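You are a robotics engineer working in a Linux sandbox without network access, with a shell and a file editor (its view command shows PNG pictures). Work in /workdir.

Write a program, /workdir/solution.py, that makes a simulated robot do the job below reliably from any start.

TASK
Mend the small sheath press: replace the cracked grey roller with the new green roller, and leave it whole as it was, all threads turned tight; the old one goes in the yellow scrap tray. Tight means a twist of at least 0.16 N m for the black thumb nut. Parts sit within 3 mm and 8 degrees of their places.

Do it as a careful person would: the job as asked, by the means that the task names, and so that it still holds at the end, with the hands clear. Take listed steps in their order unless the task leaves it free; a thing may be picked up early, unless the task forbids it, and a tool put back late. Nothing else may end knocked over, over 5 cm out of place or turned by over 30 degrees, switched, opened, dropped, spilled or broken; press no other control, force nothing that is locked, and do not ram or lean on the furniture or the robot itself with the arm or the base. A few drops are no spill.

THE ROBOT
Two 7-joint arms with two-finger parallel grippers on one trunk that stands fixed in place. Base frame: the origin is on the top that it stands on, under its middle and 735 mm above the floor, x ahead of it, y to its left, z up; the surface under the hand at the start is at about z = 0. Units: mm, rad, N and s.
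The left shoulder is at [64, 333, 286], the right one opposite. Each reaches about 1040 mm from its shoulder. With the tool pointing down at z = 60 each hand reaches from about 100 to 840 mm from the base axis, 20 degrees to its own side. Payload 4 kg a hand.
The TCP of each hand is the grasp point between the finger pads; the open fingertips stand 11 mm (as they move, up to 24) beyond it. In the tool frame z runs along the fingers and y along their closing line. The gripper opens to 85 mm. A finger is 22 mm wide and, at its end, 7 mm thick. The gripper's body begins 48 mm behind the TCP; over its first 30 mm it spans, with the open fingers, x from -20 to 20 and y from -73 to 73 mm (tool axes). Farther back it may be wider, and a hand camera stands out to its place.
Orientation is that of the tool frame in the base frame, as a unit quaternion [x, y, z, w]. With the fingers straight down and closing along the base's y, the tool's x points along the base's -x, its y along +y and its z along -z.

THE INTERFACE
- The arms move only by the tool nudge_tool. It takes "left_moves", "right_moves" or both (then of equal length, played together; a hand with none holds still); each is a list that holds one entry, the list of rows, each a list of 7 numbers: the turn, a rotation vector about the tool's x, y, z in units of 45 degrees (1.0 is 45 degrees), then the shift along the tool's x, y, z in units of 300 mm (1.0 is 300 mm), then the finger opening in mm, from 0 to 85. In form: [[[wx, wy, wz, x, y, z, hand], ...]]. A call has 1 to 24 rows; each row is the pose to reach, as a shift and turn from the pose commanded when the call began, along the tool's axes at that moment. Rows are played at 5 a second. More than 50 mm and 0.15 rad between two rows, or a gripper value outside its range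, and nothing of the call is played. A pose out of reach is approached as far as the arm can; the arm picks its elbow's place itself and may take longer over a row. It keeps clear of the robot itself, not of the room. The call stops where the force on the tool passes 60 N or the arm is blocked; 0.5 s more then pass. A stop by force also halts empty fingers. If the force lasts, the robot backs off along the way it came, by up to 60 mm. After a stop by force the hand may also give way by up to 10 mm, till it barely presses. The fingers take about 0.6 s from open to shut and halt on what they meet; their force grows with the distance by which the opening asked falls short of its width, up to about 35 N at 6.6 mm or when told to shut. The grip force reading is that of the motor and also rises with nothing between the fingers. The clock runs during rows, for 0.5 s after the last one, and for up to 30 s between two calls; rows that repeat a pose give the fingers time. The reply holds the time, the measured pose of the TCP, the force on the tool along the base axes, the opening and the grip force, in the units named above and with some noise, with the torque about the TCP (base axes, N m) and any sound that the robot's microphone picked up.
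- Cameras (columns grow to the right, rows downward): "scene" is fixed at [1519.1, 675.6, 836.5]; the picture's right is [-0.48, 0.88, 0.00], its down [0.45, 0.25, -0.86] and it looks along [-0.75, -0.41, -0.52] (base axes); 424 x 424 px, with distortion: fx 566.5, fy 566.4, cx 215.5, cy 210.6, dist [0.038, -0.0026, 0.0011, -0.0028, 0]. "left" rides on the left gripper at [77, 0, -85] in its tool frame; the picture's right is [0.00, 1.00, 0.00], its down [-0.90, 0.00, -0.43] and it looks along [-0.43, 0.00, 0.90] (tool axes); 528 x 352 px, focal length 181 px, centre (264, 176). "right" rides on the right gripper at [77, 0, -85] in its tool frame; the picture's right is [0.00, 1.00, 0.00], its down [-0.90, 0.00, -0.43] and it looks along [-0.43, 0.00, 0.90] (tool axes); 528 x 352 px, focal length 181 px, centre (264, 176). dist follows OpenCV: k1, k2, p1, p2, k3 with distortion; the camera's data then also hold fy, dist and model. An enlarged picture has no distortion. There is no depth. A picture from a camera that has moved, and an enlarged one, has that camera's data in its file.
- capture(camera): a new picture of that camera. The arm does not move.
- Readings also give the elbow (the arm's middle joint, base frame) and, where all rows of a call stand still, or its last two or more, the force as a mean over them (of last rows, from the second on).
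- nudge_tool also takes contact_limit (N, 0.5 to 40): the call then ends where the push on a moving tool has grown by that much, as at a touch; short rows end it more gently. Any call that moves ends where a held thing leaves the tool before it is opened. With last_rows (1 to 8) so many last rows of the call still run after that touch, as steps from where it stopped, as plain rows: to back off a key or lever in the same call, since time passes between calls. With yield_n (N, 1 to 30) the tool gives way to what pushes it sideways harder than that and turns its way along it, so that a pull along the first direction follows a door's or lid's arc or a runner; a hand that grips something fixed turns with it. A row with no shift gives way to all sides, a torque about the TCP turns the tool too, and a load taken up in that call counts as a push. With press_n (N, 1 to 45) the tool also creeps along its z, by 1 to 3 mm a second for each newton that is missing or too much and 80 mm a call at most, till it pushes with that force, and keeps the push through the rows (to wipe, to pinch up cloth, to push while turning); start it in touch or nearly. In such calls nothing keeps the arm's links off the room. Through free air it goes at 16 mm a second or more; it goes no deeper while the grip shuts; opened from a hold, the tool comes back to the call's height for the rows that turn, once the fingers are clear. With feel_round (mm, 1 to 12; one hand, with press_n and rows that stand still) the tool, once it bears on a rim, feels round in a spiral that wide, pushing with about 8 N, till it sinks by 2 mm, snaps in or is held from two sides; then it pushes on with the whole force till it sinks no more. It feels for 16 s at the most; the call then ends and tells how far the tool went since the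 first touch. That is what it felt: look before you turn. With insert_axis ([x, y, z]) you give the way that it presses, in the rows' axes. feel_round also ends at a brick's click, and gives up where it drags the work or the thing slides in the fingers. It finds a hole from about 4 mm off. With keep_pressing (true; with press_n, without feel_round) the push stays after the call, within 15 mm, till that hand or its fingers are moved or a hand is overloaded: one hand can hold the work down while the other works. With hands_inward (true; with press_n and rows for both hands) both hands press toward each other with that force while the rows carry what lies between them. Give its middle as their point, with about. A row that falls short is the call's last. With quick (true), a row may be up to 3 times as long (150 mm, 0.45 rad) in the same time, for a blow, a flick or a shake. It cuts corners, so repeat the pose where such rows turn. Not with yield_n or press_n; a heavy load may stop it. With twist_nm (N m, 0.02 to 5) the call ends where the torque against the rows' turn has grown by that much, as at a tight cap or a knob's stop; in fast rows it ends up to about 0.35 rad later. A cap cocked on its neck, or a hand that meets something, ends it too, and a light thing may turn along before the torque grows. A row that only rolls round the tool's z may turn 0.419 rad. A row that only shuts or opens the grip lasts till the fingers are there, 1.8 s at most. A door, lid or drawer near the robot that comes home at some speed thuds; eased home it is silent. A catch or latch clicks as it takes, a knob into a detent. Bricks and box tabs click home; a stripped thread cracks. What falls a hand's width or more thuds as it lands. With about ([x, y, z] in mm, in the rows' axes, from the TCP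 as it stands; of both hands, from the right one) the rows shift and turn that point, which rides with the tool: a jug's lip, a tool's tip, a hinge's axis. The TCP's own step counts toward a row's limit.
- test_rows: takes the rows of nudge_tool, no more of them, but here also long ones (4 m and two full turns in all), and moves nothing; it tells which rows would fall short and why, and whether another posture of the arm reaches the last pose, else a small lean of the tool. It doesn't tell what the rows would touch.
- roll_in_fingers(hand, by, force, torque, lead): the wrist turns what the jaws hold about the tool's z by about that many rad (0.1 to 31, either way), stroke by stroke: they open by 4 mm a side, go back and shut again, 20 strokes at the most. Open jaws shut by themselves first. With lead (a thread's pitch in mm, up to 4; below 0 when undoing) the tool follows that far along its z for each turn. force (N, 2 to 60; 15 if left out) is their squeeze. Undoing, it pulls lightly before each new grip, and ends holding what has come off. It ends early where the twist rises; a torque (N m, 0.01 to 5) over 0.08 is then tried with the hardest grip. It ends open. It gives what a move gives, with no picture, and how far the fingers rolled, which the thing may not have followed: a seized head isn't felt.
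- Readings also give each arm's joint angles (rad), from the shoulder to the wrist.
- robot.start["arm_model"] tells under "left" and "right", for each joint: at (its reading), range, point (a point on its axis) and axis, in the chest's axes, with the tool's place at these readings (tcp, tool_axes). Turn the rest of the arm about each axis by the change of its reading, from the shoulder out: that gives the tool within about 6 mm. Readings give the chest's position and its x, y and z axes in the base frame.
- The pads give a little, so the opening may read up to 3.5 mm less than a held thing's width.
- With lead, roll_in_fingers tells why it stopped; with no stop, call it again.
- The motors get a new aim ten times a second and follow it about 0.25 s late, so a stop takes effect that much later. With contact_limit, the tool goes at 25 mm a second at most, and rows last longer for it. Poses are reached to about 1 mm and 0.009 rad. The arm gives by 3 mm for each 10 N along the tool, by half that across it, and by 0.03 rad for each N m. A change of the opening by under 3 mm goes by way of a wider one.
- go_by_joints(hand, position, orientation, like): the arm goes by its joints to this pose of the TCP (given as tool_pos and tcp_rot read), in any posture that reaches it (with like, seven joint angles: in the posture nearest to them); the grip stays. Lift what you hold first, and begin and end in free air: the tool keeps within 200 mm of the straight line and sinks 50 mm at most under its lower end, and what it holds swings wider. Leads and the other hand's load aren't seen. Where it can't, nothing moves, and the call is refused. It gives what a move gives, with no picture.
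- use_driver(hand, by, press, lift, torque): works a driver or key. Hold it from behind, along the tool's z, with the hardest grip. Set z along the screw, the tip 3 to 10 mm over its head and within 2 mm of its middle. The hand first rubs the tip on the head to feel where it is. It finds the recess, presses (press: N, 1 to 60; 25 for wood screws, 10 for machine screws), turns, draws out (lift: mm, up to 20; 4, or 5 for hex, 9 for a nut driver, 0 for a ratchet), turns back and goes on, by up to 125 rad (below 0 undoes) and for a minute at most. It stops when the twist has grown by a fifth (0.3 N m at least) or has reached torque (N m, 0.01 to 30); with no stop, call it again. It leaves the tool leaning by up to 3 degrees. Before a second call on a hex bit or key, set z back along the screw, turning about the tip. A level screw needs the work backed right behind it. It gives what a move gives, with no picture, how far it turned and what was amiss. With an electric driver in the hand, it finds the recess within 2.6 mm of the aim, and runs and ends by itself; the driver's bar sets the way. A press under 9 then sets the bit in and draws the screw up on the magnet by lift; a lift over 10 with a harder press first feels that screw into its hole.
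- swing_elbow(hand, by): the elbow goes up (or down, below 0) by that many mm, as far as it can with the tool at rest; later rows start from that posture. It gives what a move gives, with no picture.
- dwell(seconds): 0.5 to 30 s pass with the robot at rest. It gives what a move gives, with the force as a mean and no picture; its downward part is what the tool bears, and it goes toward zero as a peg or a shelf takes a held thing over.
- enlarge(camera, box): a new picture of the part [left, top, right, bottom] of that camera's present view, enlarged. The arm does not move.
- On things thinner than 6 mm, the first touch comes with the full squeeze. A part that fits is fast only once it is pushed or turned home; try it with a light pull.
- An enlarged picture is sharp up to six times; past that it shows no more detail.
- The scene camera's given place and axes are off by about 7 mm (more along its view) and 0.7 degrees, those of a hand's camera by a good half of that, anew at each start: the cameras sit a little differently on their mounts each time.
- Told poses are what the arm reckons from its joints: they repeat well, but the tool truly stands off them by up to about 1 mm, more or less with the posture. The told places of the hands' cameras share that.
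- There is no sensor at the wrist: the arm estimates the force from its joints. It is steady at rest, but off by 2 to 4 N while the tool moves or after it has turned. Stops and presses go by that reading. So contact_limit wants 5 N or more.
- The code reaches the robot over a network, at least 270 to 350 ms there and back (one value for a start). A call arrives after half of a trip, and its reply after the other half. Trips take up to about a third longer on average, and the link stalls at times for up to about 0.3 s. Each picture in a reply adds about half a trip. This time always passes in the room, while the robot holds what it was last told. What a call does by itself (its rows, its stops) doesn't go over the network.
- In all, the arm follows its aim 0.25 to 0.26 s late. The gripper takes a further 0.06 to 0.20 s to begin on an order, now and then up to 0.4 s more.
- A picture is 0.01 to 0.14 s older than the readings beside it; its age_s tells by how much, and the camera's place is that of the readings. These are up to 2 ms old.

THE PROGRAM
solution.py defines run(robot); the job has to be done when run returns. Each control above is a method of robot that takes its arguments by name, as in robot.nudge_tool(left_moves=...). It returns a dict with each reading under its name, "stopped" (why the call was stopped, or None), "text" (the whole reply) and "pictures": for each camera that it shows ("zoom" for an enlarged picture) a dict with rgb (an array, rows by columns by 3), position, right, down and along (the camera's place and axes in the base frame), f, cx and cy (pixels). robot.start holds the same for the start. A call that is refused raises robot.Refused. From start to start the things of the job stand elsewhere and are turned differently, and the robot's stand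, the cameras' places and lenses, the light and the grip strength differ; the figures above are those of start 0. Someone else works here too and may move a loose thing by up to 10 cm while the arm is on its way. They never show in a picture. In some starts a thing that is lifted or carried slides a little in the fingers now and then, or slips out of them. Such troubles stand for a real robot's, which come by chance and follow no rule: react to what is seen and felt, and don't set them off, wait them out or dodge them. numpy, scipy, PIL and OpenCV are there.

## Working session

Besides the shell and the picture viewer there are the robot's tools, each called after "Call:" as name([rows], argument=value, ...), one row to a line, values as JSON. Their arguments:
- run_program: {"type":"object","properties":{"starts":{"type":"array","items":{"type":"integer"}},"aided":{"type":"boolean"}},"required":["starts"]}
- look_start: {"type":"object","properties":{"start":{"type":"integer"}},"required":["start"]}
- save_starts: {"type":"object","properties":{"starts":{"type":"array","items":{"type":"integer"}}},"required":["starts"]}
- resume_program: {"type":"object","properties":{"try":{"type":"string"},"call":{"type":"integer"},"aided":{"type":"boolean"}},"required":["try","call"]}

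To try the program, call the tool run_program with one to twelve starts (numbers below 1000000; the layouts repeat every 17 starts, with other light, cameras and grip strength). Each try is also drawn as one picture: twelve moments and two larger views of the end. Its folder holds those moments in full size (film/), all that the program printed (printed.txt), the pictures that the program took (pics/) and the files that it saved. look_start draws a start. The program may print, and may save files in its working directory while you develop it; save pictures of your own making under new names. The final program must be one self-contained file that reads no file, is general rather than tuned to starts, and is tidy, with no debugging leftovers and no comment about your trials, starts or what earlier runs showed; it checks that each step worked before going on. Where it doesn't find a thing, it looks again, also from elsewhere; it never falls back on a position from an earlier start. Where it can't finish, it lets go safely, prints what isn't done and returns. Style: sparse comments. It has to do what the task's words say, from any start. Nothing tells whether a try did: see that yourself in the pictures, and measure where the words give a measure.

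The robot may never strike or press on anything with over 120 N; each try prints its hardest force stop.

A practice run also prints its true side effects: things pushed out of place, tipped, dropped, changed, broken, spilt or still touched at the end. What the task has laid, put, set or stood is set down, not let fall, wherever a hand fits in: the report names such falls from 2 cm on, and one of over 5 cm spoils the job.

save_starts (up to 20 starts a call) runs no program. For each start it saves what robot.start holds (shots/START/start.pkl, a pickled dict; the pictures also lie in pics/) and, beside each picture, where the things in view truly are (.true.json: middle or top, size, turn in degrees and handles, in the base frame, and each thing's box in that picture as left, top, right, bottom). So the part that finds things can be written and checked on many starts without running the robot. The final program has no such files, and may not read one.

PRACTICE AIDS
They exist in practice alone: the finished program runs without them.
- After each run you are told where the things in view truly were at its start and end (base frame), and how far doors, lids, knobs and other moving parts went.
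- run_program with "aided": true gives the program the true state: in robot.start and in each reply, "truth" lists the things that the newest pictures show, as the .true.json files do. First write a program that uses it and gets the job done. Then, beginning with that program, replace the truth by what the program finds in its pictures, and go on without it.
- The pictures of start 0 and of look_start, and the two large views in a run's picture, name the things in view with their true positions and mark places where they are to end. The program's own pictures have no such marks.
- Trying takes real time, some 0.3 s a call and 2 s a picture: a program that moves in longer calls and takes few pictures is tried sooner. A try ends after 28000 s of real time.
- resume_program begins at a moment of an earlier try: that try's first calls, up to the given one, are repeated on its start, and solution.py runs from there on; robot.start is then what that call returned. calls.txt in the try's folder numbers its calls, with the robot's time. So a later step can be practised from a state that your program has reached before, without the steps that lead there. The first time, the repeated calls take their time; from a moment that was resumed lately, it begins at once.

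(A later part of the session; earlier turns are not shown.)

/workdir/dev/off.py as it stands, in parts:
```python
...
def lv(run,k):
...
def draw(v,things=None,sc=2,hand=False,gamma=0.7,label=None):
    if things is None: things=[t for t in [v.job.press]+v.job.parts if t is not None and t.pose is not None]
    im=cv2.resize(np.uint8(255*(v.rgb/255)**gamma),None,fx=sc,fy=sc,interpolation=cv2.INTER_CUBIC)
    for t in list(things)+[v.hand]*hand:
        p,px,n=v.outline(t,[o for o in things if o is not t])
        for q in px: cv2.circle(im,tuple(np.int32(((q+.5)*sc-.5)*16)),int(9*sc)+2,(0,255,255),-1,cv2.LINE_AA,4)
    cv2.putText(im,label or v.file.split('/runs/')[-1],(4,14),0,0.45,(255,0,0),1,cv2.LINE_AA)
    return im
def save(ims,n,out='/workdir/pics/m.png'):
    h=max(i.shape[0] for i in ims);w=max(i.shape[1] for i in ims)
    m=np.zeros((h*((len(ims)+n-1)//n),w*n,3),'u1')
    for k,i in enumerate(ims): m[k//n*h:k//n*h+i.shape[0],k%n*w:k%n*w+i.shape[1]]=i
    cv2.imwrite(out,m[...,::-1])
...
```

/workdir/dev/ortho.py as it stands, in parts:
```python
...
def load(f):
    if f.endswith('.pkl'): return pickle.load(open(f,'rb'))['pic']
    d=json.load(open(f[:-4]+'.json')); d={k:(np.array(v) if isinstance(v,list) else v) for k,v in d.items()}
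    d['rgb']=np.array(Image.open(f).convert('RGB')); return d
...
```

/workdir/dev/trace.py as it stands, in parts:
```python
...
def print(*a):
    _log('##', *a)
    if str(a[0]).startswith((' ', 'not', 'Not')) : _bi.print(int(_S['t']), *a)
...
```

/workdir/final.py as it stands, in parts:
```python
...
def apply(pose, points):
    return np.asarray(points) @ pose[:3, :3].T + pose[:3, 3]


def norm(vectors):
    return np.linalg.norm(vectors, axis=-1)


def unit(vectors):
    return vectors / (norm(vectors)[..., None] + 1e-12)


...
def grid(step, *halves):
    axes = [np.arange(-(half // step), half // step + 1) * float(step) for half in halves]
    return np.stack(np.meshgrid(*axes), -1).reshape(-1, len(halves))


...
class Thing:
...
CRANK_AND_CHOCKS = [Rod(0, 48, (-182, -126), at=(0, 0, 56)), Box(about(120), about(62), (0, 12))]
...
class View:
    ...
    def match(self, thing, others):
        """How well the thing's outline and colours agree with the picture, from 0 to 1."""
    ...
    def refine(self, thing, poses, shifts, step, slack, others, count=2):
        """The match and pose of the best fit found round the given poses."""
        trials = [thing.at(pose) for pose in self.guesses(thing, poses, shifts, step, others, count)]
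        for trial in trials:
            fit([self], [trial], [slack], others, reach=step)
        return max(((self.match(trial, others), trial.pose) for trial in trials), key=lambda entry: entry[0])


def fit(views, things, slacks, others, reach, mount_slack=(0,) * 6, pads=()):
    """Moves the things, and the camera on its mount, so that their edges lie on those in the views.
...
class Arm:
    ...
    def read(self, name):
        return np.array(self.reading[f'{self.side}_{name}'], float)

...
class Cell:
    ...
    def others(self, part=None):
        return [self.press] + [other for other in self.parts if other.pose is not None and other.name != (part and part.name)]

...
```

View /workdir/pics/m.png

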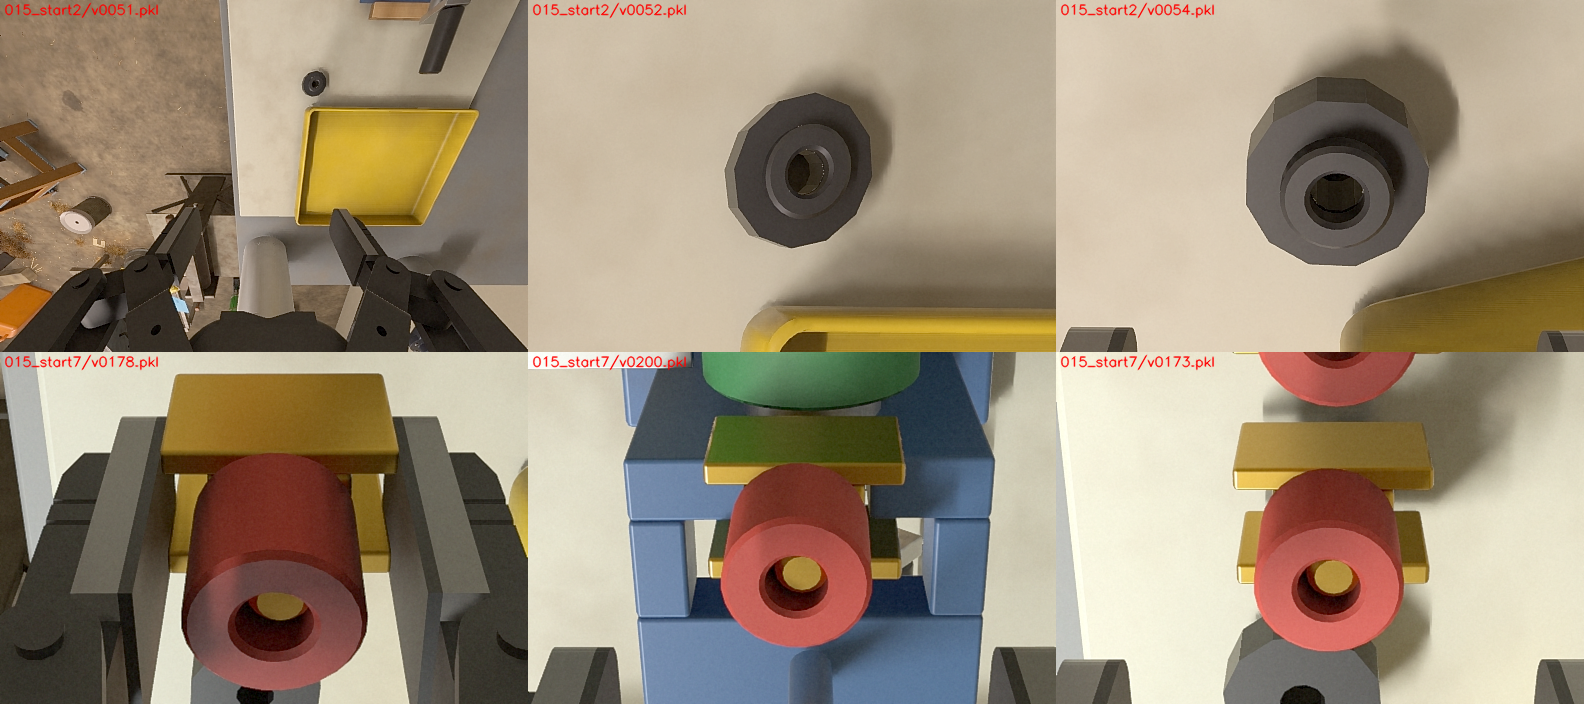

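```bash
cd /workdir && cat > dev/cal.py <<'E'
exec(open('/workdir/dev/off.py').read())
import re,collections
KEY={'Nut':'nut','Bar':'bar','Block':'block'}
def samples(cls):
    for log in sorted(glob.glob('/workdir/runs/01[45]*/log.txt')):
        run=log.split('/')[-2]; seen=collections.Counter()
        for l in open(log):
            m=re.match(r' *[\d.]+ (track|hold) (\d+) (\w+ \w+) ([\d.]+)',l)
            if m and float(m[4])>0.75 and cls in m[3]:
                seen[m[1]]+=1
                if seen[m[1]]>8: continue
                k=int(m[2])
                if m[1]=='hold' and cls in('bar','roller'): k-=1
                try: v=lv(run+'/',k)
                except IndexError: continue
                yield run,k,m[1],v,v.part[m[3]]
def err(v,p,cls):
    mid=apply(p.pose,[0,0,21.2 if cls=='block' else 0])
    c=[t for t in v.d['truth'] if (p.name if cls=='roller' else cls) in t['name'] and 'centre' in t]
    t=min(c,key=lambda t:norm(t['centre']-mid)); return mid-t['centre'],mid
if __name__=='__main__':
  for cls in sys.argv[1:]:
    R=collections.defaultdict(list)
    for run,k,kind,v,p in samples(cls):
        o=v.job.others(p) if kind=='track' else []
        mt,p.pose=v.refine(p,[p.pose],grid(2,6,6,4),2,(5,5,5,2,2,3),o)
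        fit([v],[p],[(5,5,5,2,2,3)],o,1)
        e,mid=err(v,p,cls)
        if mt<0.7 or norm(e)>5: continue
        ray=unit(mid-v.eye); R[kind,p.name if cls=='roller' else ''].append([e@ray,norm(mid-v.eye),*(e-ray*(e@ray)),mt])
    for k,a in R.items():
        a=np.array(a); print(cls,k,len(a),'along %.2f+-%.2f at %.0f -> %.2f%%'%(a[:,0].mean(),a[:,0].std(),a[:,1].mean(),100*a[:,0].mean()/a[:,1].mean()),'across',a[:,2:5].mean(0),a[:,2:5].std(0),'match',a[:,5].mean().round(2))
E
time python3 dev/cal.py nut block bar roller
```

```text
real	0m0.571s
user	0m0.588s
sys	0m0.089s
```

```bash
cd /workdir && sed -i 's/v=lv(run+.\/.,k)/v=lv(run,k)/' dev/cal.py && time python3 dev/cal.py nut block bar roller
```

```text
nut ('track', '') 47 along -0.63+-1.03 at 179 -> -0.35% across [ 0.06 -0.1  -0.03] [0.49 0.74 0.23] match 0.87
nut ('hold', '') 46 along -0.36+-0.55 at 128 -> -0.28% across [0.06 0.11 0.02] [0.37 0.55 0.28] match 0.88
block ('track', '') 47 along 1.08+-1.04 at 175 -> 0.62% across [-0.14 -0.05  0.07] [0.37 0.68 0.18] match 0.92
block ('hold', '') 48 along 1.32+-0.57 at 125 -> 1.05% across [-0.18 -0.1   0.14] [0.31 0.51 0.24] match 0.92
bar ('track', '') 22 along -0.29+-1.06 at 189 -> -0.16% across [-0.05  0.27  0.04] [0.67 0.72 0.41] match 0.93
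bar ('hold', '') 22 along -0.15+-0.73 at 143 -> -0.10% across [ 0.2   0.31 -0.19] [0.51 0.64 0.48] match 0.9
roller ('track', 'green roller') 26 along 0.49+-1.00 at 221 -> 0.22% across [0.2  0.16 0.05] [0.73 0.95 0.21] match 0.84
roller ('hold', 'grey roller') 16 along -0.05+-0.53 at 123 -> -0.04% across [ 0.03 -0.12  0.15] [0.38 0.56 0.32] match 0.85
roller ('track', 'grey roller') 15 along -0.53+-0.78 at 171 -> -0.31% across [0.   0.21 0.08] [0.66 0.81 0.3 ] match 0.86
roller ('hold', 'green roller') 14 along 0.39+-0.67 at 123 -> 0.32% across [0.24 0.02 0.02] [0.54 0.88 0.2 ] match 0.86
real	0m51.735s
user	0m50.574s
sys	0m0.944s
```

```bash
cd /workdir && python3 - <<'E'
exec(open('/workdir/dev/off.py').read())
ims=[]
for run,k in (('015_start7',14),('015_start7',17),('015_start7',23),('015_start7',28),('015_start2',51),('015_start0',17)):
    try: v=lv(run,k)
    except IndexError: continue
    ims.append(draw(v,[Thing(CRANK_AND_CHOCKS,v.job.press.pose)],sc=1))
save(ims,3)
E
grep -h crank runs/*/printed.txt | head -2; python3 - <<'E'
import pickle,glob
for f in ['/workdir/runs/015_start7/v0014.pkl','/workdir/runs/015_start7/v0028.pkl']:
    print([t for t in pickle.load(open(f,'rb'))['truth'] if 'crank' in t['name'] or 'leaf' in t['name'] or 'weight' in t['name']])
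E
```

```text
[{'name': 'small sheath press crank', 'centre': [567.0, 178.0, 66.0], 'moves': 'turns', 'axis': [-1.0, 0.0, 0.0], 'pivot': [580.0, 179.0, 68.0], 'now': 20.3, 'shut_open': [0.0, 360.0]}, {'name': 'sheath press leaflet', 'centre': [611.0, -114.0, 133.0], 'size': [420.0, 193.0, 265.0], 'yaw': 177.0, 'tilt': 0, 'foot_top_z': [0.0, 265.0]}]
[{'name': 'small sheath press crank', 'centre': [567.0, 178.0, 66.0], 'moves': 'turns', 'axis': [-1.0, 0.0, 0.0], 'pivot': [580.0, 179.0, 68.0], 'now': 20.3, 'shut_open': [0.0, 360.0]}]
```

View /workdir/pics/m.png

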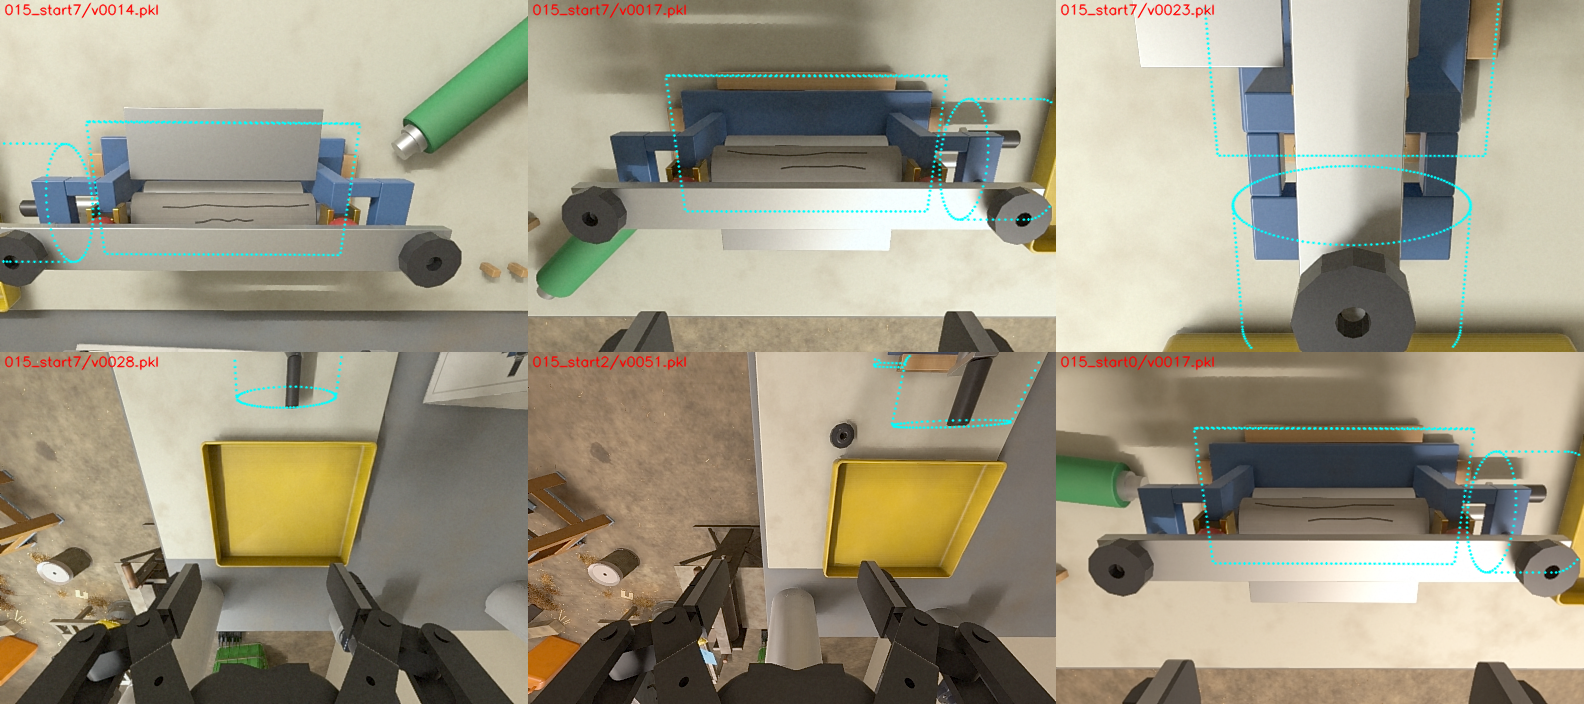

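```bash
cd /workdir && ls && ls src dev && wc -l src/* && cat build.sh && cat src/a_head.py src/b_shapes.py src/c_models.py
```

```text
build.sh
dev
final.py
lg
mkresume.py
mont.py
pics
runs
shots
show_truth.py
solution.py
src
src_015
start0
tr.py
vm.py
vv.py
dev:
base.py
cal.py
dims.json
dims.py
dims2.py
e1.py
e2.py
e3.py
e4.py
e5.py
e6.py
e7.py
exp1.py
mount0.pkl
off.py
ortho.py
resume.py
t1.py
t2.py
t3.py
trace.py

src:
a_head.py
b_shapes.py
c_models.py
d_vision.py
e_arm.py
f_cell.py
g_job.py
   70 src/a_head.py
  132 src/b_shapes.py
  140 src/c_models.py
  221 src/d_vision.py
  114 src/e_arm.py
  363 src/f_cell.py
  212 src/g_job.py
 1252 total
#!/bin/sh
cd /workdir
cat src/[a-z]_*.py > final.py
if [ "$1" = final ]; then cp final.py solution.py; else cat final.py dev/trace.py $1 > solution.py; fi
python3 -c "import ast;ast.parse(open('solution.py').read())" && wc -l final.py
import copy
import functools
import itertools

import cv2
import numpy as np
from scipy.spatial.transform import Rotation

X, Y, Z = np.eye(3)


def turn(vector):
    return Rotation.from_rotvec(vector).as_matrix()


def turn_vector(matrix):
    return Rotation.from_matrix(matrix).as_rotvec()


def frame(place=(0, 0, 0), axes=np.eye(3)):
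    pose = np.eye(4)
    pose[:3, :3], pose[:3, 3] = axes, place
    return pose


def shift(x=0.0, y=0.0, z=0.0):
    return frame((x, y, z))


def spin(axis, degrees):
    return frame(axes=turn(axis * np.radians(degrees)))


def inverse(pose):
    return np.linalg.inv(pose)


def apply(pose, points):
    return np.asarray(points) @ pose[:3, :3].T + pose[:3, 3]


def norm(vectors):
    return np.linalg.norm(vectors, axis=-1)


def unit(vectors):
    return vectors / (norm(vectors)[..., None] + 1e-12)


def angle(a, b):
    return np.degrees(np.arccos(np.clip(unit(a) @ unit(b), -1, 1)))


def spread(low, high, step):
    count = max(int((high - low) / step), 1)
    return low + (high - low) * (np.arange(count) + 0.5) / count


def grid(step, *halves):
    axes = [np.arange(-(half // step), half // step + 1) * float(step) for half in halves]
    return np.stack(np.meshgrid(*axes), -1).reshape(-1, len(halves))


def sides(*span):
    return [np.multiply(span, sign) for sign in (-1, 1)]


def about(half):
    return -half, half


class Box:
    def __init__(self, x, y, z, colour=None, sharp=True):
        self.low, self.high = np.sort([x, y, z], axis=1).T.astype(float)
        self.colour, self.sharp = colour, sharp

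    def edges(self, eye, step):
        for k in range(3):
            i, j = (k + 1) % 3, (k + 2) % 3
            along = spread(self.low[k], self.high[k], step)
            for a, b in itertools.product((self.low[i], self.high[i]), (self.low[j], self.high[j])):
                points = np.empty((len(along), 3))
                points[:, k], points[:, i], points[:, j] = along, a, b
                yield points, np.tile(np.eye(3)[k], (len(along), 1))

    def entry(self, eye, rays):
        """The part of each ray's length at which it enters the shape, or infinity."""
        a, b = (self.low - eye) / rays, (self.high - eye) / rays
        near, far = np.minimum(a, b).max(1), np.maximum(a, b).min(1)
        return np.where((near < far) & (far > 0), near, np.inf)

    def gap(self, points):
        beyond = np.maximum(self.low - points, points - self.high)
        return norm(np.maximum(beyond, 0)) + np.minimum(beyond.max(-1), 0)


class Rod(Box):
    """A cylinder along the given axis that fills its box."""

    def __init__(self, axis, radius, span, colour=None, at=(0, 0, 0), bore=0, bevel=0.0, sharp=True):
        limits = [np.add(at[k], span if k == axis else (-radius, radius)) for k in range(3)]
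        super().__init__(*limits, colour, sharp)
        self.k, self.radius, self.bore, self.bevel = axis, radius, bore, bevel
        self.axis = np.eye(3)[axis]
        self.middle = (self.low + self.high) / 2
        self.half = (self.high - self.low)[axis] / 2

    def edges(self, eye, step):
        u, v = np.roll(self.axis, 1), np.roll(self.axis, 2)
        rims = [(self.radius - self.bevel / 2, self.half - self.bevel / 2)] + [(self.bore, self.half)] * bool(self.bore)
        for (radius, half), end in itertools.product(rims, (-1, 1)):
            a = spread(0, 2 * np.pi, min(step / radius, 0.6))[:, None]
            yield self.middle + end * half * self.axis + radius * (np.cos(a) * u + np.sin(a) * v), np.cos(a) * v - np.sin(a) * u
        out = (eye - self.middle) * (1 - self.axis)
        if norm(out) > self.radius:
            along = spread(self.bevel - self.half, self.half - self.bevel, step)[:, None] * self.axis
            for side in (-1, 1):
                radial = turn(side * np.arccos(self.radius / norm(out)) * self.axis) @ unit(out)
                yield self.middle + self.radius * radial + along, np.tile(self.axis, (len(along), 1))

    def entry(self, eye, rays):
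        start = eye - self.middle
        o, d = start * (1 - self.axis), rays * (1 - self.axis)
        a, b = (d * d).sum(1), d @ o
        square = b * b - a * (o @ o - (self.radius - self.bevel / 2) ** 2)
        root = np.sqrt(np.maximum(square, 0))
        ends = (np.array([[-1], [1]]) * (self.half - self.bevel / 2) - start[self.k]) / rays[:, self.k]
        near, far = np.maximum((-b - root) / a, ends.min(0)), np.minimum((-b + root) / a, ends.max(0))
        return np.where((square > 0) & (near < far) & (far > 0), near, np.inf)

    def gap(self, points):
        local = points - self.middle
        beyond = np.stack([norm(local * (1 - self.axis)) - self.radius, abs(local[..., self.k]) - self.half], -1)
        return norm(np.maximum(beyond, 0)) + np.minimum(beyond.max(-1), 0)


class Seam(Box):
    """A line on a surface: a box with no thickness."""

    def edges(self, eye, step):
        length = norm(self.high - self.low)
        along = spread(0, length, step)[:, None]
        tangent = (self.high - self.low) / length
        yield self.low + along * tangent, np.tile(tangent, (len(along), 1))


@functools.lru_cache(None)
def skeleton(shapes):
    lines = [points for shape in shapes for eye in 1e4 * np.eye(3) for points, _ in shape.edges(eye, 6)]
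    return np.unique(np.concatenate(lines).round(1), axis=0)


class Thing:
    def __init__(self, shapes, pose):
        self.shapes, self.pose = shapes, pose

    @property
    def place(self):
        return self.pose[:3, 3]

    @property
    def points(self):
        return apply(self.pose, skeleton(tuple(self.shapes)))

    def at(self, pose):
        twin = copy.copy(self)
        twin.pose = pose
        return twin

    def entry(self, eye, points):
        back = inverse(self.pose)
        eye = apply(back, eye)
        rays = apply(back, points) - eye + 1e-7
        return np.array([shape.entry(eye, rays) for shape in self.shapes])

    def hides(self, eye, points):
        return (1 - self.entry(eye, points).min(0)) * norm(points - eye) > 0.5

    def edges(self, eye, step):
        local_eye = apply(inverse(self.pose), eye)
        pairs = [pair for shape in self.shapes if shape.sharp for pair in shape.edges(local_eye, step)]
        points, tangents = (np.concatenate(column) for column in zip((np.empty((0, 3)),) * 2, *pairs))
        points, tangents = apply(self.pose, points), tangents @ self.pose[:3, :3].T
        shown = ~self.hides(eye, points)
        return points[shown], tangents[shown]

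    def gap(self, points):
        local = apply(inverse(self.pose), points)
        return np.min([shape.gap(local) for shape in self.shapes], axis=0)

    def clear_of(self, others, margin):
        mine = self.points
        low, high = mine.min(0) - margin - 5, mine.max(0) + margin + 5
        for other in others:
            theirs = other.points
            if (theirs.min(0) > high).any() or (theirs.max(0) < low).any():
                continue
            theirs = theirs[((theirs > low) & (theirs < high)).all(1)]
            if other.gap(mine).min() < margin or self.gap(theirs).min(initial=margin) < margin:
                return False
        return True


# The press's frame has its origin on the work board, x along the rollers and the feed table towards +y.
STUD_X, SLOT_X, STUD_TOP, FRAME_TOP = 115, 78, 172, 117.7
PRESS = (
    [Box(x, y, (12, FRAME_TOP), 'blue') for x in sides(72.2, 83.8) for y in sides(12, 31.8)]
    + [Box(x, y, (102, FRAME_TOP), 'blue') for x in sides(84.2, 104.2) for y in sides(22.3, 31.8)]
    + [Box(x, about(31.8), (102, FRAME_TOP), 'blue') for x in sides(104.2, 125.8)]
    + [Box(about(109), about(49.8), (0, 12), 'blue'), Box(about(71), (24, 74), (74.6, 75.6), 'steel')]
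    + [Rod(2, 4, (FRAME_TOP, STUD_TOP), at=(x, 0, 0), bevel=1) for x in about(STUD_X)]
    + [Rod(0, 20, about(66), 'steel', at=(0, 0, 56), bevel=1.5)]
)
FITTED_PARTS = (
    [Box(about(132), about(13), (151.5, 161.5), 'steel'), Rod(0, 20, about(66), 'grey', at=(0, 0, 96))]
    + [Rod(2, 14.6, (167, 178), 'black', at=(x, 0, 0)) for x in about(STUD_X)]
)
BOARD = Box((-415, 385), (-136, 199), (-12, 0), 'board')
GROUND = [BOARD, Box((-500, 600), (-300, 210), (-40, -12))]
CRANK_AND_CHOCKS = [Rod(0, 48, (-182, -126), at=(0, 0, 56)), Box(about(120), about(62), (0, 12))]
PEGS = [Box(x, y, (0, 22)) for x in ((278, 286), (306, 314)) for y in sides(73, 81)]
DOWN = spin(X, 180)


class Part(Thing):
    """A loose thing. Upright, it has its z up and its origin `base` above the ground.

    It is gripped along its y, where it is `width` wide, with the TCP `grip` above its origin.
    On its way down to its seat it first meets the press with its origin at the height `mouth`."""

    offset, unevenness, tilts, leans, most_lean = 0, 0, (0,), (0,), 12
    slack = (3, 3, 1, 1.5, 1.5, 5)

    def __init__(self, name, seat=None, spot=None):
        self.name, self.seat, self.spot = name, seat, spot
        self.pose = None

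    def rests(self):
        """The ways in which it may lie on level ground."""
        return [spin(Z, yaw) @ shift(z=self.base) for yaw in range(0, 180, self.yaw_step)]

    def twins(self):
        """The changes of its frame that leave it looking the same."""
        return [np.eye(4), spin(Z, 180)]

    def grasp(self, lean=0, along=0, shallow=0):
        """A place of the tool in its frame."""
        contact = max(self.grip - 18, 0)
        return shift(self.offset + along, 0, contact) @ spin(Y, lean) @ shift(z=self.grip - contact + shallow) @ DOWN

    def grasps(self):
        return [(abs(lean) / 10, self.grasp(lean)) for lean in range(-60, 61, 10)]


class Nut(Part):
    shapes = [Rod(2, 14.6, (-3, 8), 'black', bore=4), Rod(2, 9, (-8, -3), sharp=False)]
    width, grip, base, yaw_step, mouth = 29.5, 18.5, 8, 180, STUD_TOP + 8
    slack = (3, 3, 1, 1.5, 1.5, 0)
    pitch, thread_start = 1.25, 177.6

    def twins(self):
        return [spin(Z, yaw) for yaw in range(0, 360, 15)]


class Spring(Part):
    shapes = [Rod(2, 10.8, about(10), 'red', bore=5, bevel=1)]
    width, grip, base, yaw_step, mouth = 21.6, 20, 10, 180, 158
    slack, twins = Nut.slack, Nut.twins


class Bar(Part):
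    shapes = [Box(about(132), about(13), about(4.9), 'steel')] + [Rod(2, 5.2, about(4.9), at=(x, 0, 0)) for x in about(STUD_X)]
    width, grip, base, yaw_step, mouth = 26, 20.8, 5, 3, STUD_TOP + 5
    slack = (3, 3, 1, 2, 0.5, 2)
    offset = 22  # This brings one of its holes under the camera.

    def grasps(self):
        return [(abs(lean) / 10 + abs(along) / 20, self.grasp(lean, along))
                for lean in range(-40, 41, 10) for along in range(-80, 41, 20)]


class Block(Part):
    bare = (
        [Box(x, about(15.9), (5, 26), 'brass') for x in sides(7.1, 10.6)]
        + [Box(about(7.1), about(10.2), (0, 26), 'brass'), Rod(2, 3.5, (26, 42.5), 'brass')]
    )
    shapes = sprung = bare + [Rod(2, 11.5, (26, 46), 'red', sharp=False)]
    width, grip, base, yaw_step, mouth = 32, 38.2, 0, 15, FRAME_TOP
    slack, tilts = (3, 3, 1, 4, 4, 5), (-10, 0, 10)
    spring_seat = shift(z=36)


class Roller(Part):
    width, grip, base, yaw_step, mouth = 40, 14, 20, 5, FRAME_TOP + 10
    slack = (3, 3, 3, 0, 4, 3)
    unevenness, tilts, leans, most_lean = 12, (-10, -5, 0, 5, 10), (-15, 0, 15), 42

    def __init__(self, colour, seat, spot):
        super().__init__(f'{colour} roller', seat, spot)
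        self.shapes = [Rod(0, 19.9, about(66), colour, bevel=1.5), Rod(0, 13, about(71.2)), Rod(0, 9.9, about(83.5))]

    def twins(self):
        return [twin @ spin(X, roll) for twin in super().twins() for roll in range(-36, 37, 3)]

    def grasps(self):
        return [(abs(lean) / 30 + (along / 20) ** 2 + shallow / 2, self.grasp(lean, along, shallow))
                for lean in range(-45, 46, 5) for along in range(-45, 46, 15) for shallow in (0, 3, 5)]


class Tray(Part):
    shapes = (
        [Box(about(92), about(107), (0, 4), 'yellow', sharp=False)]
        + [Box(x, about(110), (0, 30), 'yellow') for x in sides(92, 95)]
        + [Box(about(95), y, (0, 30), 'yellow') for y in sides(107, 110)]
    )
    base, yaw_step, floor = 0, 4, 4


def fingertip(opening):
    return np.interp(opening, [0, 20, 30, 45, 60, 72, 85], [23.7, 23.8, 23.4, 21.6, 18.7, 15.5, 10.9])


@functools.lru_cache(None)
def hand(opening):
    half, tip = opening / 2, fingertip(opening)
    boxes = [(about(11), y, (tip - 37.3, tip - 3)) for y in sides(half, half + 6.6)]
    boxes += [(about(8), y, (tip - 3, tip)) for y in sides(half, half + 6.6)]
    boxes += [(about(7.5), y, (tip - 37.3, tip - 8)) for y in sides(half + 6.6, half + 14)]
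    boxes += [(about(14), y, (-48, tip - 36)) for y in sides(half + 3, half + 31)]
    boxes += [(about(20), about(73), (-80, -48)), (about(42), about(45), (-300, -62)), ((40, 100), about(25), (-120, -72))]
    return Thing([Box(*limits, sharp=False) for limits in boxes], np.eye(4))


def pad_seams(opening):
    half, tip = opening / 2, fingertip(opening)
    seams = []
    for sign in (-1, 1):
        inner, rubber, outer = sign * (half + np.array([0, 1.6, 6.6]))
        seams += [Seam((x, x), (y, y), (tip - 37.3, tip - 5)) for x, y in ((11, rubber), (11, outer), (-10.9, inner))]
        seams += [Seam(about(7), (inner, inner), (tip, tip)), Seam((11, 11), (rubber, outer), (tip - 37.3, tip - 37.3))]
    return seams
```

```bash
cd /workdir && cat src/d_vision.py src/e_arm.py
```

```text
LENS = frame((76.8, 0, -85), np.array([[0, 1, 0], [-0.9026, 0, -0.4305], [-0.4305, 0, 0.9026]]).T)
PICTURE, FOCAL = np.array([528, 352]), 180.8

# Ranges of log(red / green), log(blue / green) and log(green), all relative to the work board.
COLOURS = {
    'blue': ((-0.6, -0.15), (0.25, 0.8), (-2.2, 0.1)),
    'green': ((-1.2, -0.4), (-0.8, -0.1), (-1.8, 0.4)),
    'red': ((0.65, 1.7), (-0.7, 0.3), (-2.8, -0.3)),
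    'yellow': ((0.08, 0.32), (-1.9, -0.65), (-1.5, 0.5)),
    'brass': ((-0.05, 0.6), (-1.8, -0.45), (-2.2, 0.4)),
    'black': ((-0.1, 0.2), (-0.2, 0.3), (-3.5, -0.85)),
    'grey': ((-0.03, 0.12), (-0.08, 0.15), (-1.5, -0.2)),
    'steel': ((-0.12, 0.05), (0.03, 0.25), (-0.9, 0.8)),
    'board': ((-0.06, 0.08), (-0.17, 0.07), (-1.1, 0.6)),
}


class View:
    """An undistorted picture from the hand's camera."""

    mount = np.eye(4)
    white = np.array([170.0, 153, 123])

    def __init__(self, picture, opening):
        self.rgb = np.asarray(picture['rgb'], np.float32)
        self.tone = np.sqrt(self.rgb + 4)
        self.f, self.centre = picture['f'], np.array([picture['cx'], picture['cy']]) - 0.5
        axes = np.array([picture['right'], picture['down'], picture['along']]).T
        self.told = frame(picture['position'], Rotation.from_matrix(axes).as_matrix())
        self.tool = self.told @ inverse(LENS)
        self.hand = Thing(hand(round(opening)).shapes[:-1], self.tool)
        self.maps = {}

    @property
    def camera(self):
        return self.told @ View.mount

    @property
    def eye(self):
        return self.camera[:3, 3]

    def pixels(self, points):
        local = apply(inverse(self.camera), points)
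        return self.centre + self.f * local[..., :2] / np.maximum(local[..., 2:], 1)

    def within(self, pixels):
        return ((pixels > 3) & (pixels < np.array(self.rgb.shape[1::-1]) - 4)).all(-1)

    def scale(self, point):
        return self.f / max(apply(inverse(self.camera), point)[2], 40)

    def sample(self, image, points):
        pixels = np.float32(self.pixels(points)).reshape(len(points), -1, 2)
        return cv2.remap(image, pixels, None, cv2.INTER_LINEAR).reshape(points.shape[:-1] + image.shape[2:])

    def shown(self, points, others):
        keep = self.within(self.pixels(points))
        for other in [*others, self.hand]:
            keep[keep] = ~other.hides(self.eye, points[keep])
        return keep

    def outline(self, thing, others):
        """The thing's visible edge points, with their pixels and their normals in the picture."""
        scale = self.scale(thing.place)
        points, tangents = thing.edges(self.eye, np.clip(5 / scale, 1, 5))
        pixels = self.pixels(points)
        along = self.pixels(points + 0.1 * tangents) - pixels
        keep = self.shown(points, others) & (norm(along) > 0.02 * scale)
        return points[keep], pixels[keep], unit(along[keep]) @ [[0, 1], [-1, 0]]

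    def surface(self, thing, others):
        """Visible points on the thing's faces, with the colour that each should have."""
        corners = self.pixels(thing.points).clip(0, self.rgb.shape[1::-1])
        low, high = corners.min(0), corners.max(0) + 1
        pixels = (low + high) / 2 + grid(np.sqrt(np.prod(high - low) / 400), *(high - low) / 2)
        ends = apply(self.camera, np.c_[(pixels - self.centre) / self.f, np.ones(len(pixels))])
        entries = thing.entry(self.eye, ends)
        colours = np.array([shape.colour or '' for shape in thing.shapes])[entries.argmin(0)]
        hit = np.isfinite(entries.min(0)) & (colours != '')
        points = self.eye + (ends[hit] - self.eye) * entries.min(0)[hit, None]
        keep = self.shown(points, others)
        return points[keep], colours[hit][keep]

    def colour_map(self, colour):
        if colour not in self.maps:
            red, green, blue = np.log((cv2.GaussianBlur(self.rgb, None, 1) + 4) / (View.white + 4)).transpose(2, 0, 1)
            excess = 0
            for value, (low, high) in zip((red - green, blue - green, green), COLOURS[colour]):
                excess += (np.maximum(np.maximum(low - value, value - high), 0) / (0.15 * (high - low))) ** 2
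            self.maps[colour] = np.float32(np.exp(-excess))
        return self.maps[colour]

    def edge_map(self, blur):
        """Edge strength by doubled direction, spread over so many pixels."""
        key = round(2 * np.log2(max(blur, 1)))
        if key not in self.maps:
            tone = cv2.GaussianBlur(self.tone, None, 0.8)
            gx, gy = (cv2.Sobel(tone, -1, *order, ksize=3, scale=0.25) for order in ((1, 0), (0, 1)))
            field = np.stack([(gx * gx - gy * gy).sum(2), (2 * gx * gy).sum(2)], -1)
            field /= norm(field)[..., None] + 0.6 ** 2
            self.maps[key] = cv2.GaussianBlur(field, None, 2 ** (key / 2)) * 2 ** (key / 2) * 0.7
        return self.maps[key]

    def find_edges(self, pixels, normals, reach):
        """For each point, the way along its normal to the likeliest edge nearby, and that edge's strength."""
        half = int(2.5 * reach) + 4
        offsets = np.arange(-half, half + 1)
        line = pixels[:, None] + offsets[:, None] * normals[:, None]
        along = normals[:, None, ::-1] * [1, -1]
        profile = np.mean([cv2.remap(self.tone, np.float32(line + k * along), None, cv2.INTER_LINEAR, None, cv2.BORDER_REPLICATE)
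                           for k in (-2, -1, 0, 1, 2)], axis=0)
        slope = norm(profile[:, 2:] - profile[:, :-2])
        left, middle, right = slope[:, :-2], slope[:, 1:-1], slope[:, 2:]
        where = offsets[2:-2] + (0.5 * (right - left) / np.maximum(2 * middle - left - right, 1e-6)).clip(-1, 1)
        strength = np.where((middle >= left) & (middle > right), middle ** 2 / (middle ** 2 + 0.5 ** 2), 0)
        best = np.argmax(strength * np.exp(-0.5 * (where / reach) ** 2), axis=1)[:, None]
        return np.take_along_axis(where, best, 1)[:, 0], np.take_along_axis(strength, best, 1)[:, 0]

    def edge_scores(self, thing, shifts, step, others):
        points, _, normals = self.outline(thing, others)
        if len(points) < 8:
            return np.zeros(len(shifts))
        some = slice(None, None, len(points) // 120 + 1)
        points, (nx, ny) = points[some], normals[some].T
        found = self.sample(self.edge_map(0.5 * step * self.scale(thing.place)), points + shifts[:, None])
        return (found[..., 0] @ (nx * nx - ny * ny) + found[..., 1] @ (2 * nx * ny)) / len(points)

    def colour_scores(self, thing, shifts, others):
        points, colours = self.surface(thing, others)
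        scores = []
        for colour in set(colours):
            patch = points[colours == colour]
            patch = patch[::len(patch) // (50 if len(shifts) > 1 else 400) + 1]
            scores.append(self.sample(self.colour_map(colour), patch + shifts[:, None]).mean(1))
        return np.mean(scores or [np.zeros(len(shifts))], axis=0)

    def match(self, thing, others):
        """How well the thing's outline and colours agree with the picture, from 0 to 1."""
        points, pixels, normals = self.outline(thing, others)
        if len(points) < 12:
            return 0.0
        reach = max(0.5 * self.scale(thing.place), 1.2)
        offset, strength = self.find_edges(pixels, normals, reach)
        edges = np.mean(strength * np.exp(-0.5 * (offset / reach) ** 2))
        return edges * min(1, 0.3 + self.colour_scores(thing, np.zeros((1, 3)), others)[0])

    def guesses(self, thing, poses, shifts, step, others, count):
        """The best few of the poses, each tried at all the shifts."""
        ranked = []
        for pose in poses:
            trial = thing.at(pose)
            scores = self.edge_scores(trial, shifts, step, others) * (0.3 + self.colour_scores(trial, shifts, others))
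            for _ in range(count):
                best = scores.argmax()
                ranked.append((scores[best], frame(shifts[best]) @ pose))
                scores[norm(shifts - shifts[best]) < 3 * step] = -1
        chosen = []
        for _, pose in sorted(ranked, key=lambda entry: -entry[0]):
            if all(norm(apply(pose, 20 * np.eye(3)) - apply(other, 20 * np.eye(3))).max() > 3 * step for other in chosen):
                chosen.append(pose)
            if len(chosen) == count:
                break
        return chosen

    def likely(self, thing, shifts):
        """Those of the shifts that put the thing's middle most among its colour."""
        middle, breadth = thing.points.mean(0), np.ptp(skeleton(tuple(thing.shapes)), axis=0)[:2].mean()
        spread_out = cv2.GaussianBlur(self.colour_map(thing.shapes[0].colour), None, 0.2 * breadth * self.scale(middle))
        amount = self.sample(spread_out, middle + shifts)
        best = np.argsort(-amount)[:5000]
        return shifts[best[amount[best] > 0.005]]

    def refine(self, thing, poses, shifts, step, slack, others, count=2):
        """The match and pose of the best fit found round the given poses."""
        trials = [thing.at(pose) for pose in self.guesses(thing, poses, shifts, step, others, count)]
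        for trial in trials:
            fit([self], [trial], [slack], others, reach=step)
        return max(((self.match(trial, others), trial.pose) for trial in trials), key=lambda entry: entry[0])


def fit(views, things, slacks, others, reach, mount_slack=(0,) * 6, pads=()):
    """Moves the things, and the camera on its mount, so that their edges lie on those in the views.

    A slack holds the expected errors along and about a thing's own axes, in mm and degrees.
    Pads are pairs of a view and the finger pads in it."""
    slack = np.ravel(np.array([*slacks, mount_slack]) * [1, 1, 1, *np.radians([1, 1, 1])])
    stiffness = 1 / np.maximum(slack, 1e-6) ** 2
    total = np.zeros(len(slack))
    sightings = [(view, thing, k) for view in views for k, thing in enumerate(things)]
    sightings += [(view, thing, len(things)) for view, thing in pads]
    for width in [*np.geomspace(reach, 0.4, 6), 0.4, 0.4]:
        rows, errors, weights = [np.zeros((0, len(slack)))], [[]], [[]]
        for view, thing, k in sightings:
            points, pixels, normals = view.outline(thing, [*things[:k], *things[k + 1:], *others])
            if not len(points):
                continue
            scale = view.scale(points.mean(0))
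            offset, strength = view.find_edges(pixels, normals, max(width * scale, 1.2))
            local = apply(inverse(view.camera), points)
            pull = np.c_[normals, -(normals * local[:, :2]).sum(1) / local[:, 2]] * view.f / local[:, 2:]
            push = pull @ view.camera[:3, :3].T @ thing.pose[:3, :3]
            row = np.zeros((len(points), len(slack)))
            row[:, 6 * k:6 * k + 6] = np.c_[push, np.cross(apply(inverse(thing.pose), points), push)]
            row[:, -6:] = -np.c_[pull, np.cross(local, pull)]
            noise = max(0.8 * width * scale, 0.8)
            rows.append(row / noise)
            errors.append(offset / noise)
            weights.append(strength / 4)
        rows, errors, weights = np.concatenate(rows), np.concatenate(errors), np.concatenate(weights)
        step = np.zeros(len(slack))
        for _ in range(4):
            weighted = rows.T * weights / (1 + (errors - rows @ step) ** 2) ** 2
            step = np.linalg.solve(weighted @ rows + np.diag(stiffness), weighted @ errors - stiffness * total)
        total += step
        *changes, mount_change = [frame(part[:3], turn(part[3:])) for part in step.reshape(-1, 6)]
        for thing, change in zip(things, changes):
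            thing.pose = thing.pose @ change
        if any(mount_slack):
            View.mount = View.mount @ mount_change


class Trouble(Exception):
    """A step has not worked."""


def between(start, end, roll, step):
    """Poses from start to end, for a last joint that begins at roll and is to end near the middle of its range."""
    change = start[:3, :3].T @ end[:3, :3]
    axis = np.cross(Z, change[:, 2])
    swing = unit(axis) * np.arctan2(norm(axis), change[2, 2])
    rest = turn(-swing) @ change
    twist = np.arctan2(rest[1, 0], rest[0, 0])
    if abs(twist) > 0.6:
        twist = (twist + roll + np.pi) % (2 * np.pi) - np.pi - roll
    way = end[:3, 3] - start[:3, 3]
    count = int(max(norm(way) / step, np.hypot(twist, norm(swing)) / 0.135)) + 1
    return [frame(start[:3, 3] + way * k, start[:3, :3] @ turn(swing * k) @ turn(Z * twist * k))
            for k in np.arange(1, count + 1) / count]


class Arm:
    def __init__(self, robot, side, reading):
        self.robot, self.side = robot, side
        self.take_up(reading)
        self.opening = min(self.width, 85)
        model = robot.start['arm_model'][side]
        shoulder, elbow, wrist = np.array(model['point'])[[1, 3, 5]]
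        self.shoulder = reading['chest position'] + shoulder @ np.array(reading['chest axes'])
        self.links = norm(elbow - shoulder), norm(wrist - elbow), norm(model['tcp'] - wrist)

    def read(self, name):
        return np.array(self.reading[f'{self.side}_{name}'], float)

    @property
    def pose(self):
        return frame(self.read('tool_pos'), Rotation.from_quat(self.read('tcp_rot')).as_matrix())

    @property
    def width(self):
        return float(self.read('grip_width'))

    def take_up(self, reading):
        """Goes on from a pose that the robot chose."""
        self.reading = reading
        self.aim, self.readings = self.pose, 1

    def reaches(self, poses):
        upper, fore, tool = self.links
        along = poses[..., :3, 2]
        stretch = poses[..., :3, 3] - tool * along - self.shoulder
        length = norm(stretch)
        slope = np.arccos(np.clip((fore ** 2 + length ** 2 - upper ** 2) / (2 * fore * length), -1, 1))
        bend = np.arccos((unit(stretch) * along).sum(-1)) - 0.6 * slope
        return (length > 245) & (length < upper + fore - 6) & (bend < 1.97)

    def path(self, start, end, step):
        return between(start, end, self.read('joint angles')[6], step)

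    def play(self, poses, **options):
        """Runs through the poses, and tells why it stopped short if it did."""
        for first in range(0, len(poses), 22):
            part = poses[first:first + 22]
            changes = [inverse(self.aim) @ pose for pose in part]
            rows = [[*turn_vector(change[:3, :3]) / (np.pi / 4), *change[:3, 3] / 300, self.opening] for change in changes]
            self.reading = self.robot.nudge_tool(**{f'{self.side}_moves': [np.array(rows).tolist()]}, **options)
            stop = self.reading['stopped'] or 'out of reach' in self.reading['text'] and 'out of reach'
            if stop and "row's line" in stop:
                line = [pose for pair in zip([self.aim, *part], part) for pose in self.path(*pair, 0.2)]
                self.aim = min(line, key=lambda pose: norm(pose[:3, 3] - self.read('tool_pos')))
            elif stop or 'press_n' in options:
                self.take_up(self.reading)
            else:
                self.aim = part[-1]
            if stop:
                return stop
        return None

    def sweep(self, poses):
        """Moves through free air, where the readings also tell what pose is being commanded."""
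        stop = self.play(poses)
        if stop:
            raise Trouble(f'a move was stopped ({stop})')
        self.readings += 1
        error = inverse(self.aim) @ self.pose
        self.aim = self.aim @ frame(error[:3, 3] / self.readings, turn(turn_vector(error[:3, :3]) / self.readings))

    def move(self, pose, step=40):
        self.sweep(self.path(self.aim, pose, step))

    def probe(self, pose, force, step=4):
        """Moves gently, and tells whether something was met."""
        return bool(self.play(self.path(self.aim, pose, step), contact_limit=force))

    def grip(self, opening):
        self.opening = opening
        self.play([self.aim])

    def roll(self, **settings):
        self.take_up(self.robot.roll_in_fingers(hand=self.side, **settings))
        stop = self.reading['stopped'] or ''
        self.opening = 0 if 'still held' in stop else self.width
        return stop

    def look(self, points=None):
        """A view enlarged on the points, or of all that the camera shows."""
        size, middle = PICTURE, PICTURE / 2
        if points is not None:
            local = apply(inverse(self.pose @ LENS @ View.mount), points)
            pixels = (middle + FOCAL * local[:, :2] / np.maximum(local[:, 2:], 1)).clip(0, PICTURE)
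            size = PICTURE * np.clip((np.ptp(pixels, axis=0) / PICTURE).max(), 1 / 6, 1)
            middle = ((pixels.min(0) + pixels.max(0)) / 2).clip(size / 2, PICTURE - size / 2)
        box = np.r_[middle - size / 2, middle + size / 2].round().astype(int).tolist()
        return View(self.robot.enlarge(camera=self.side, box=box)['pictures']['zoom'], self.width)
```

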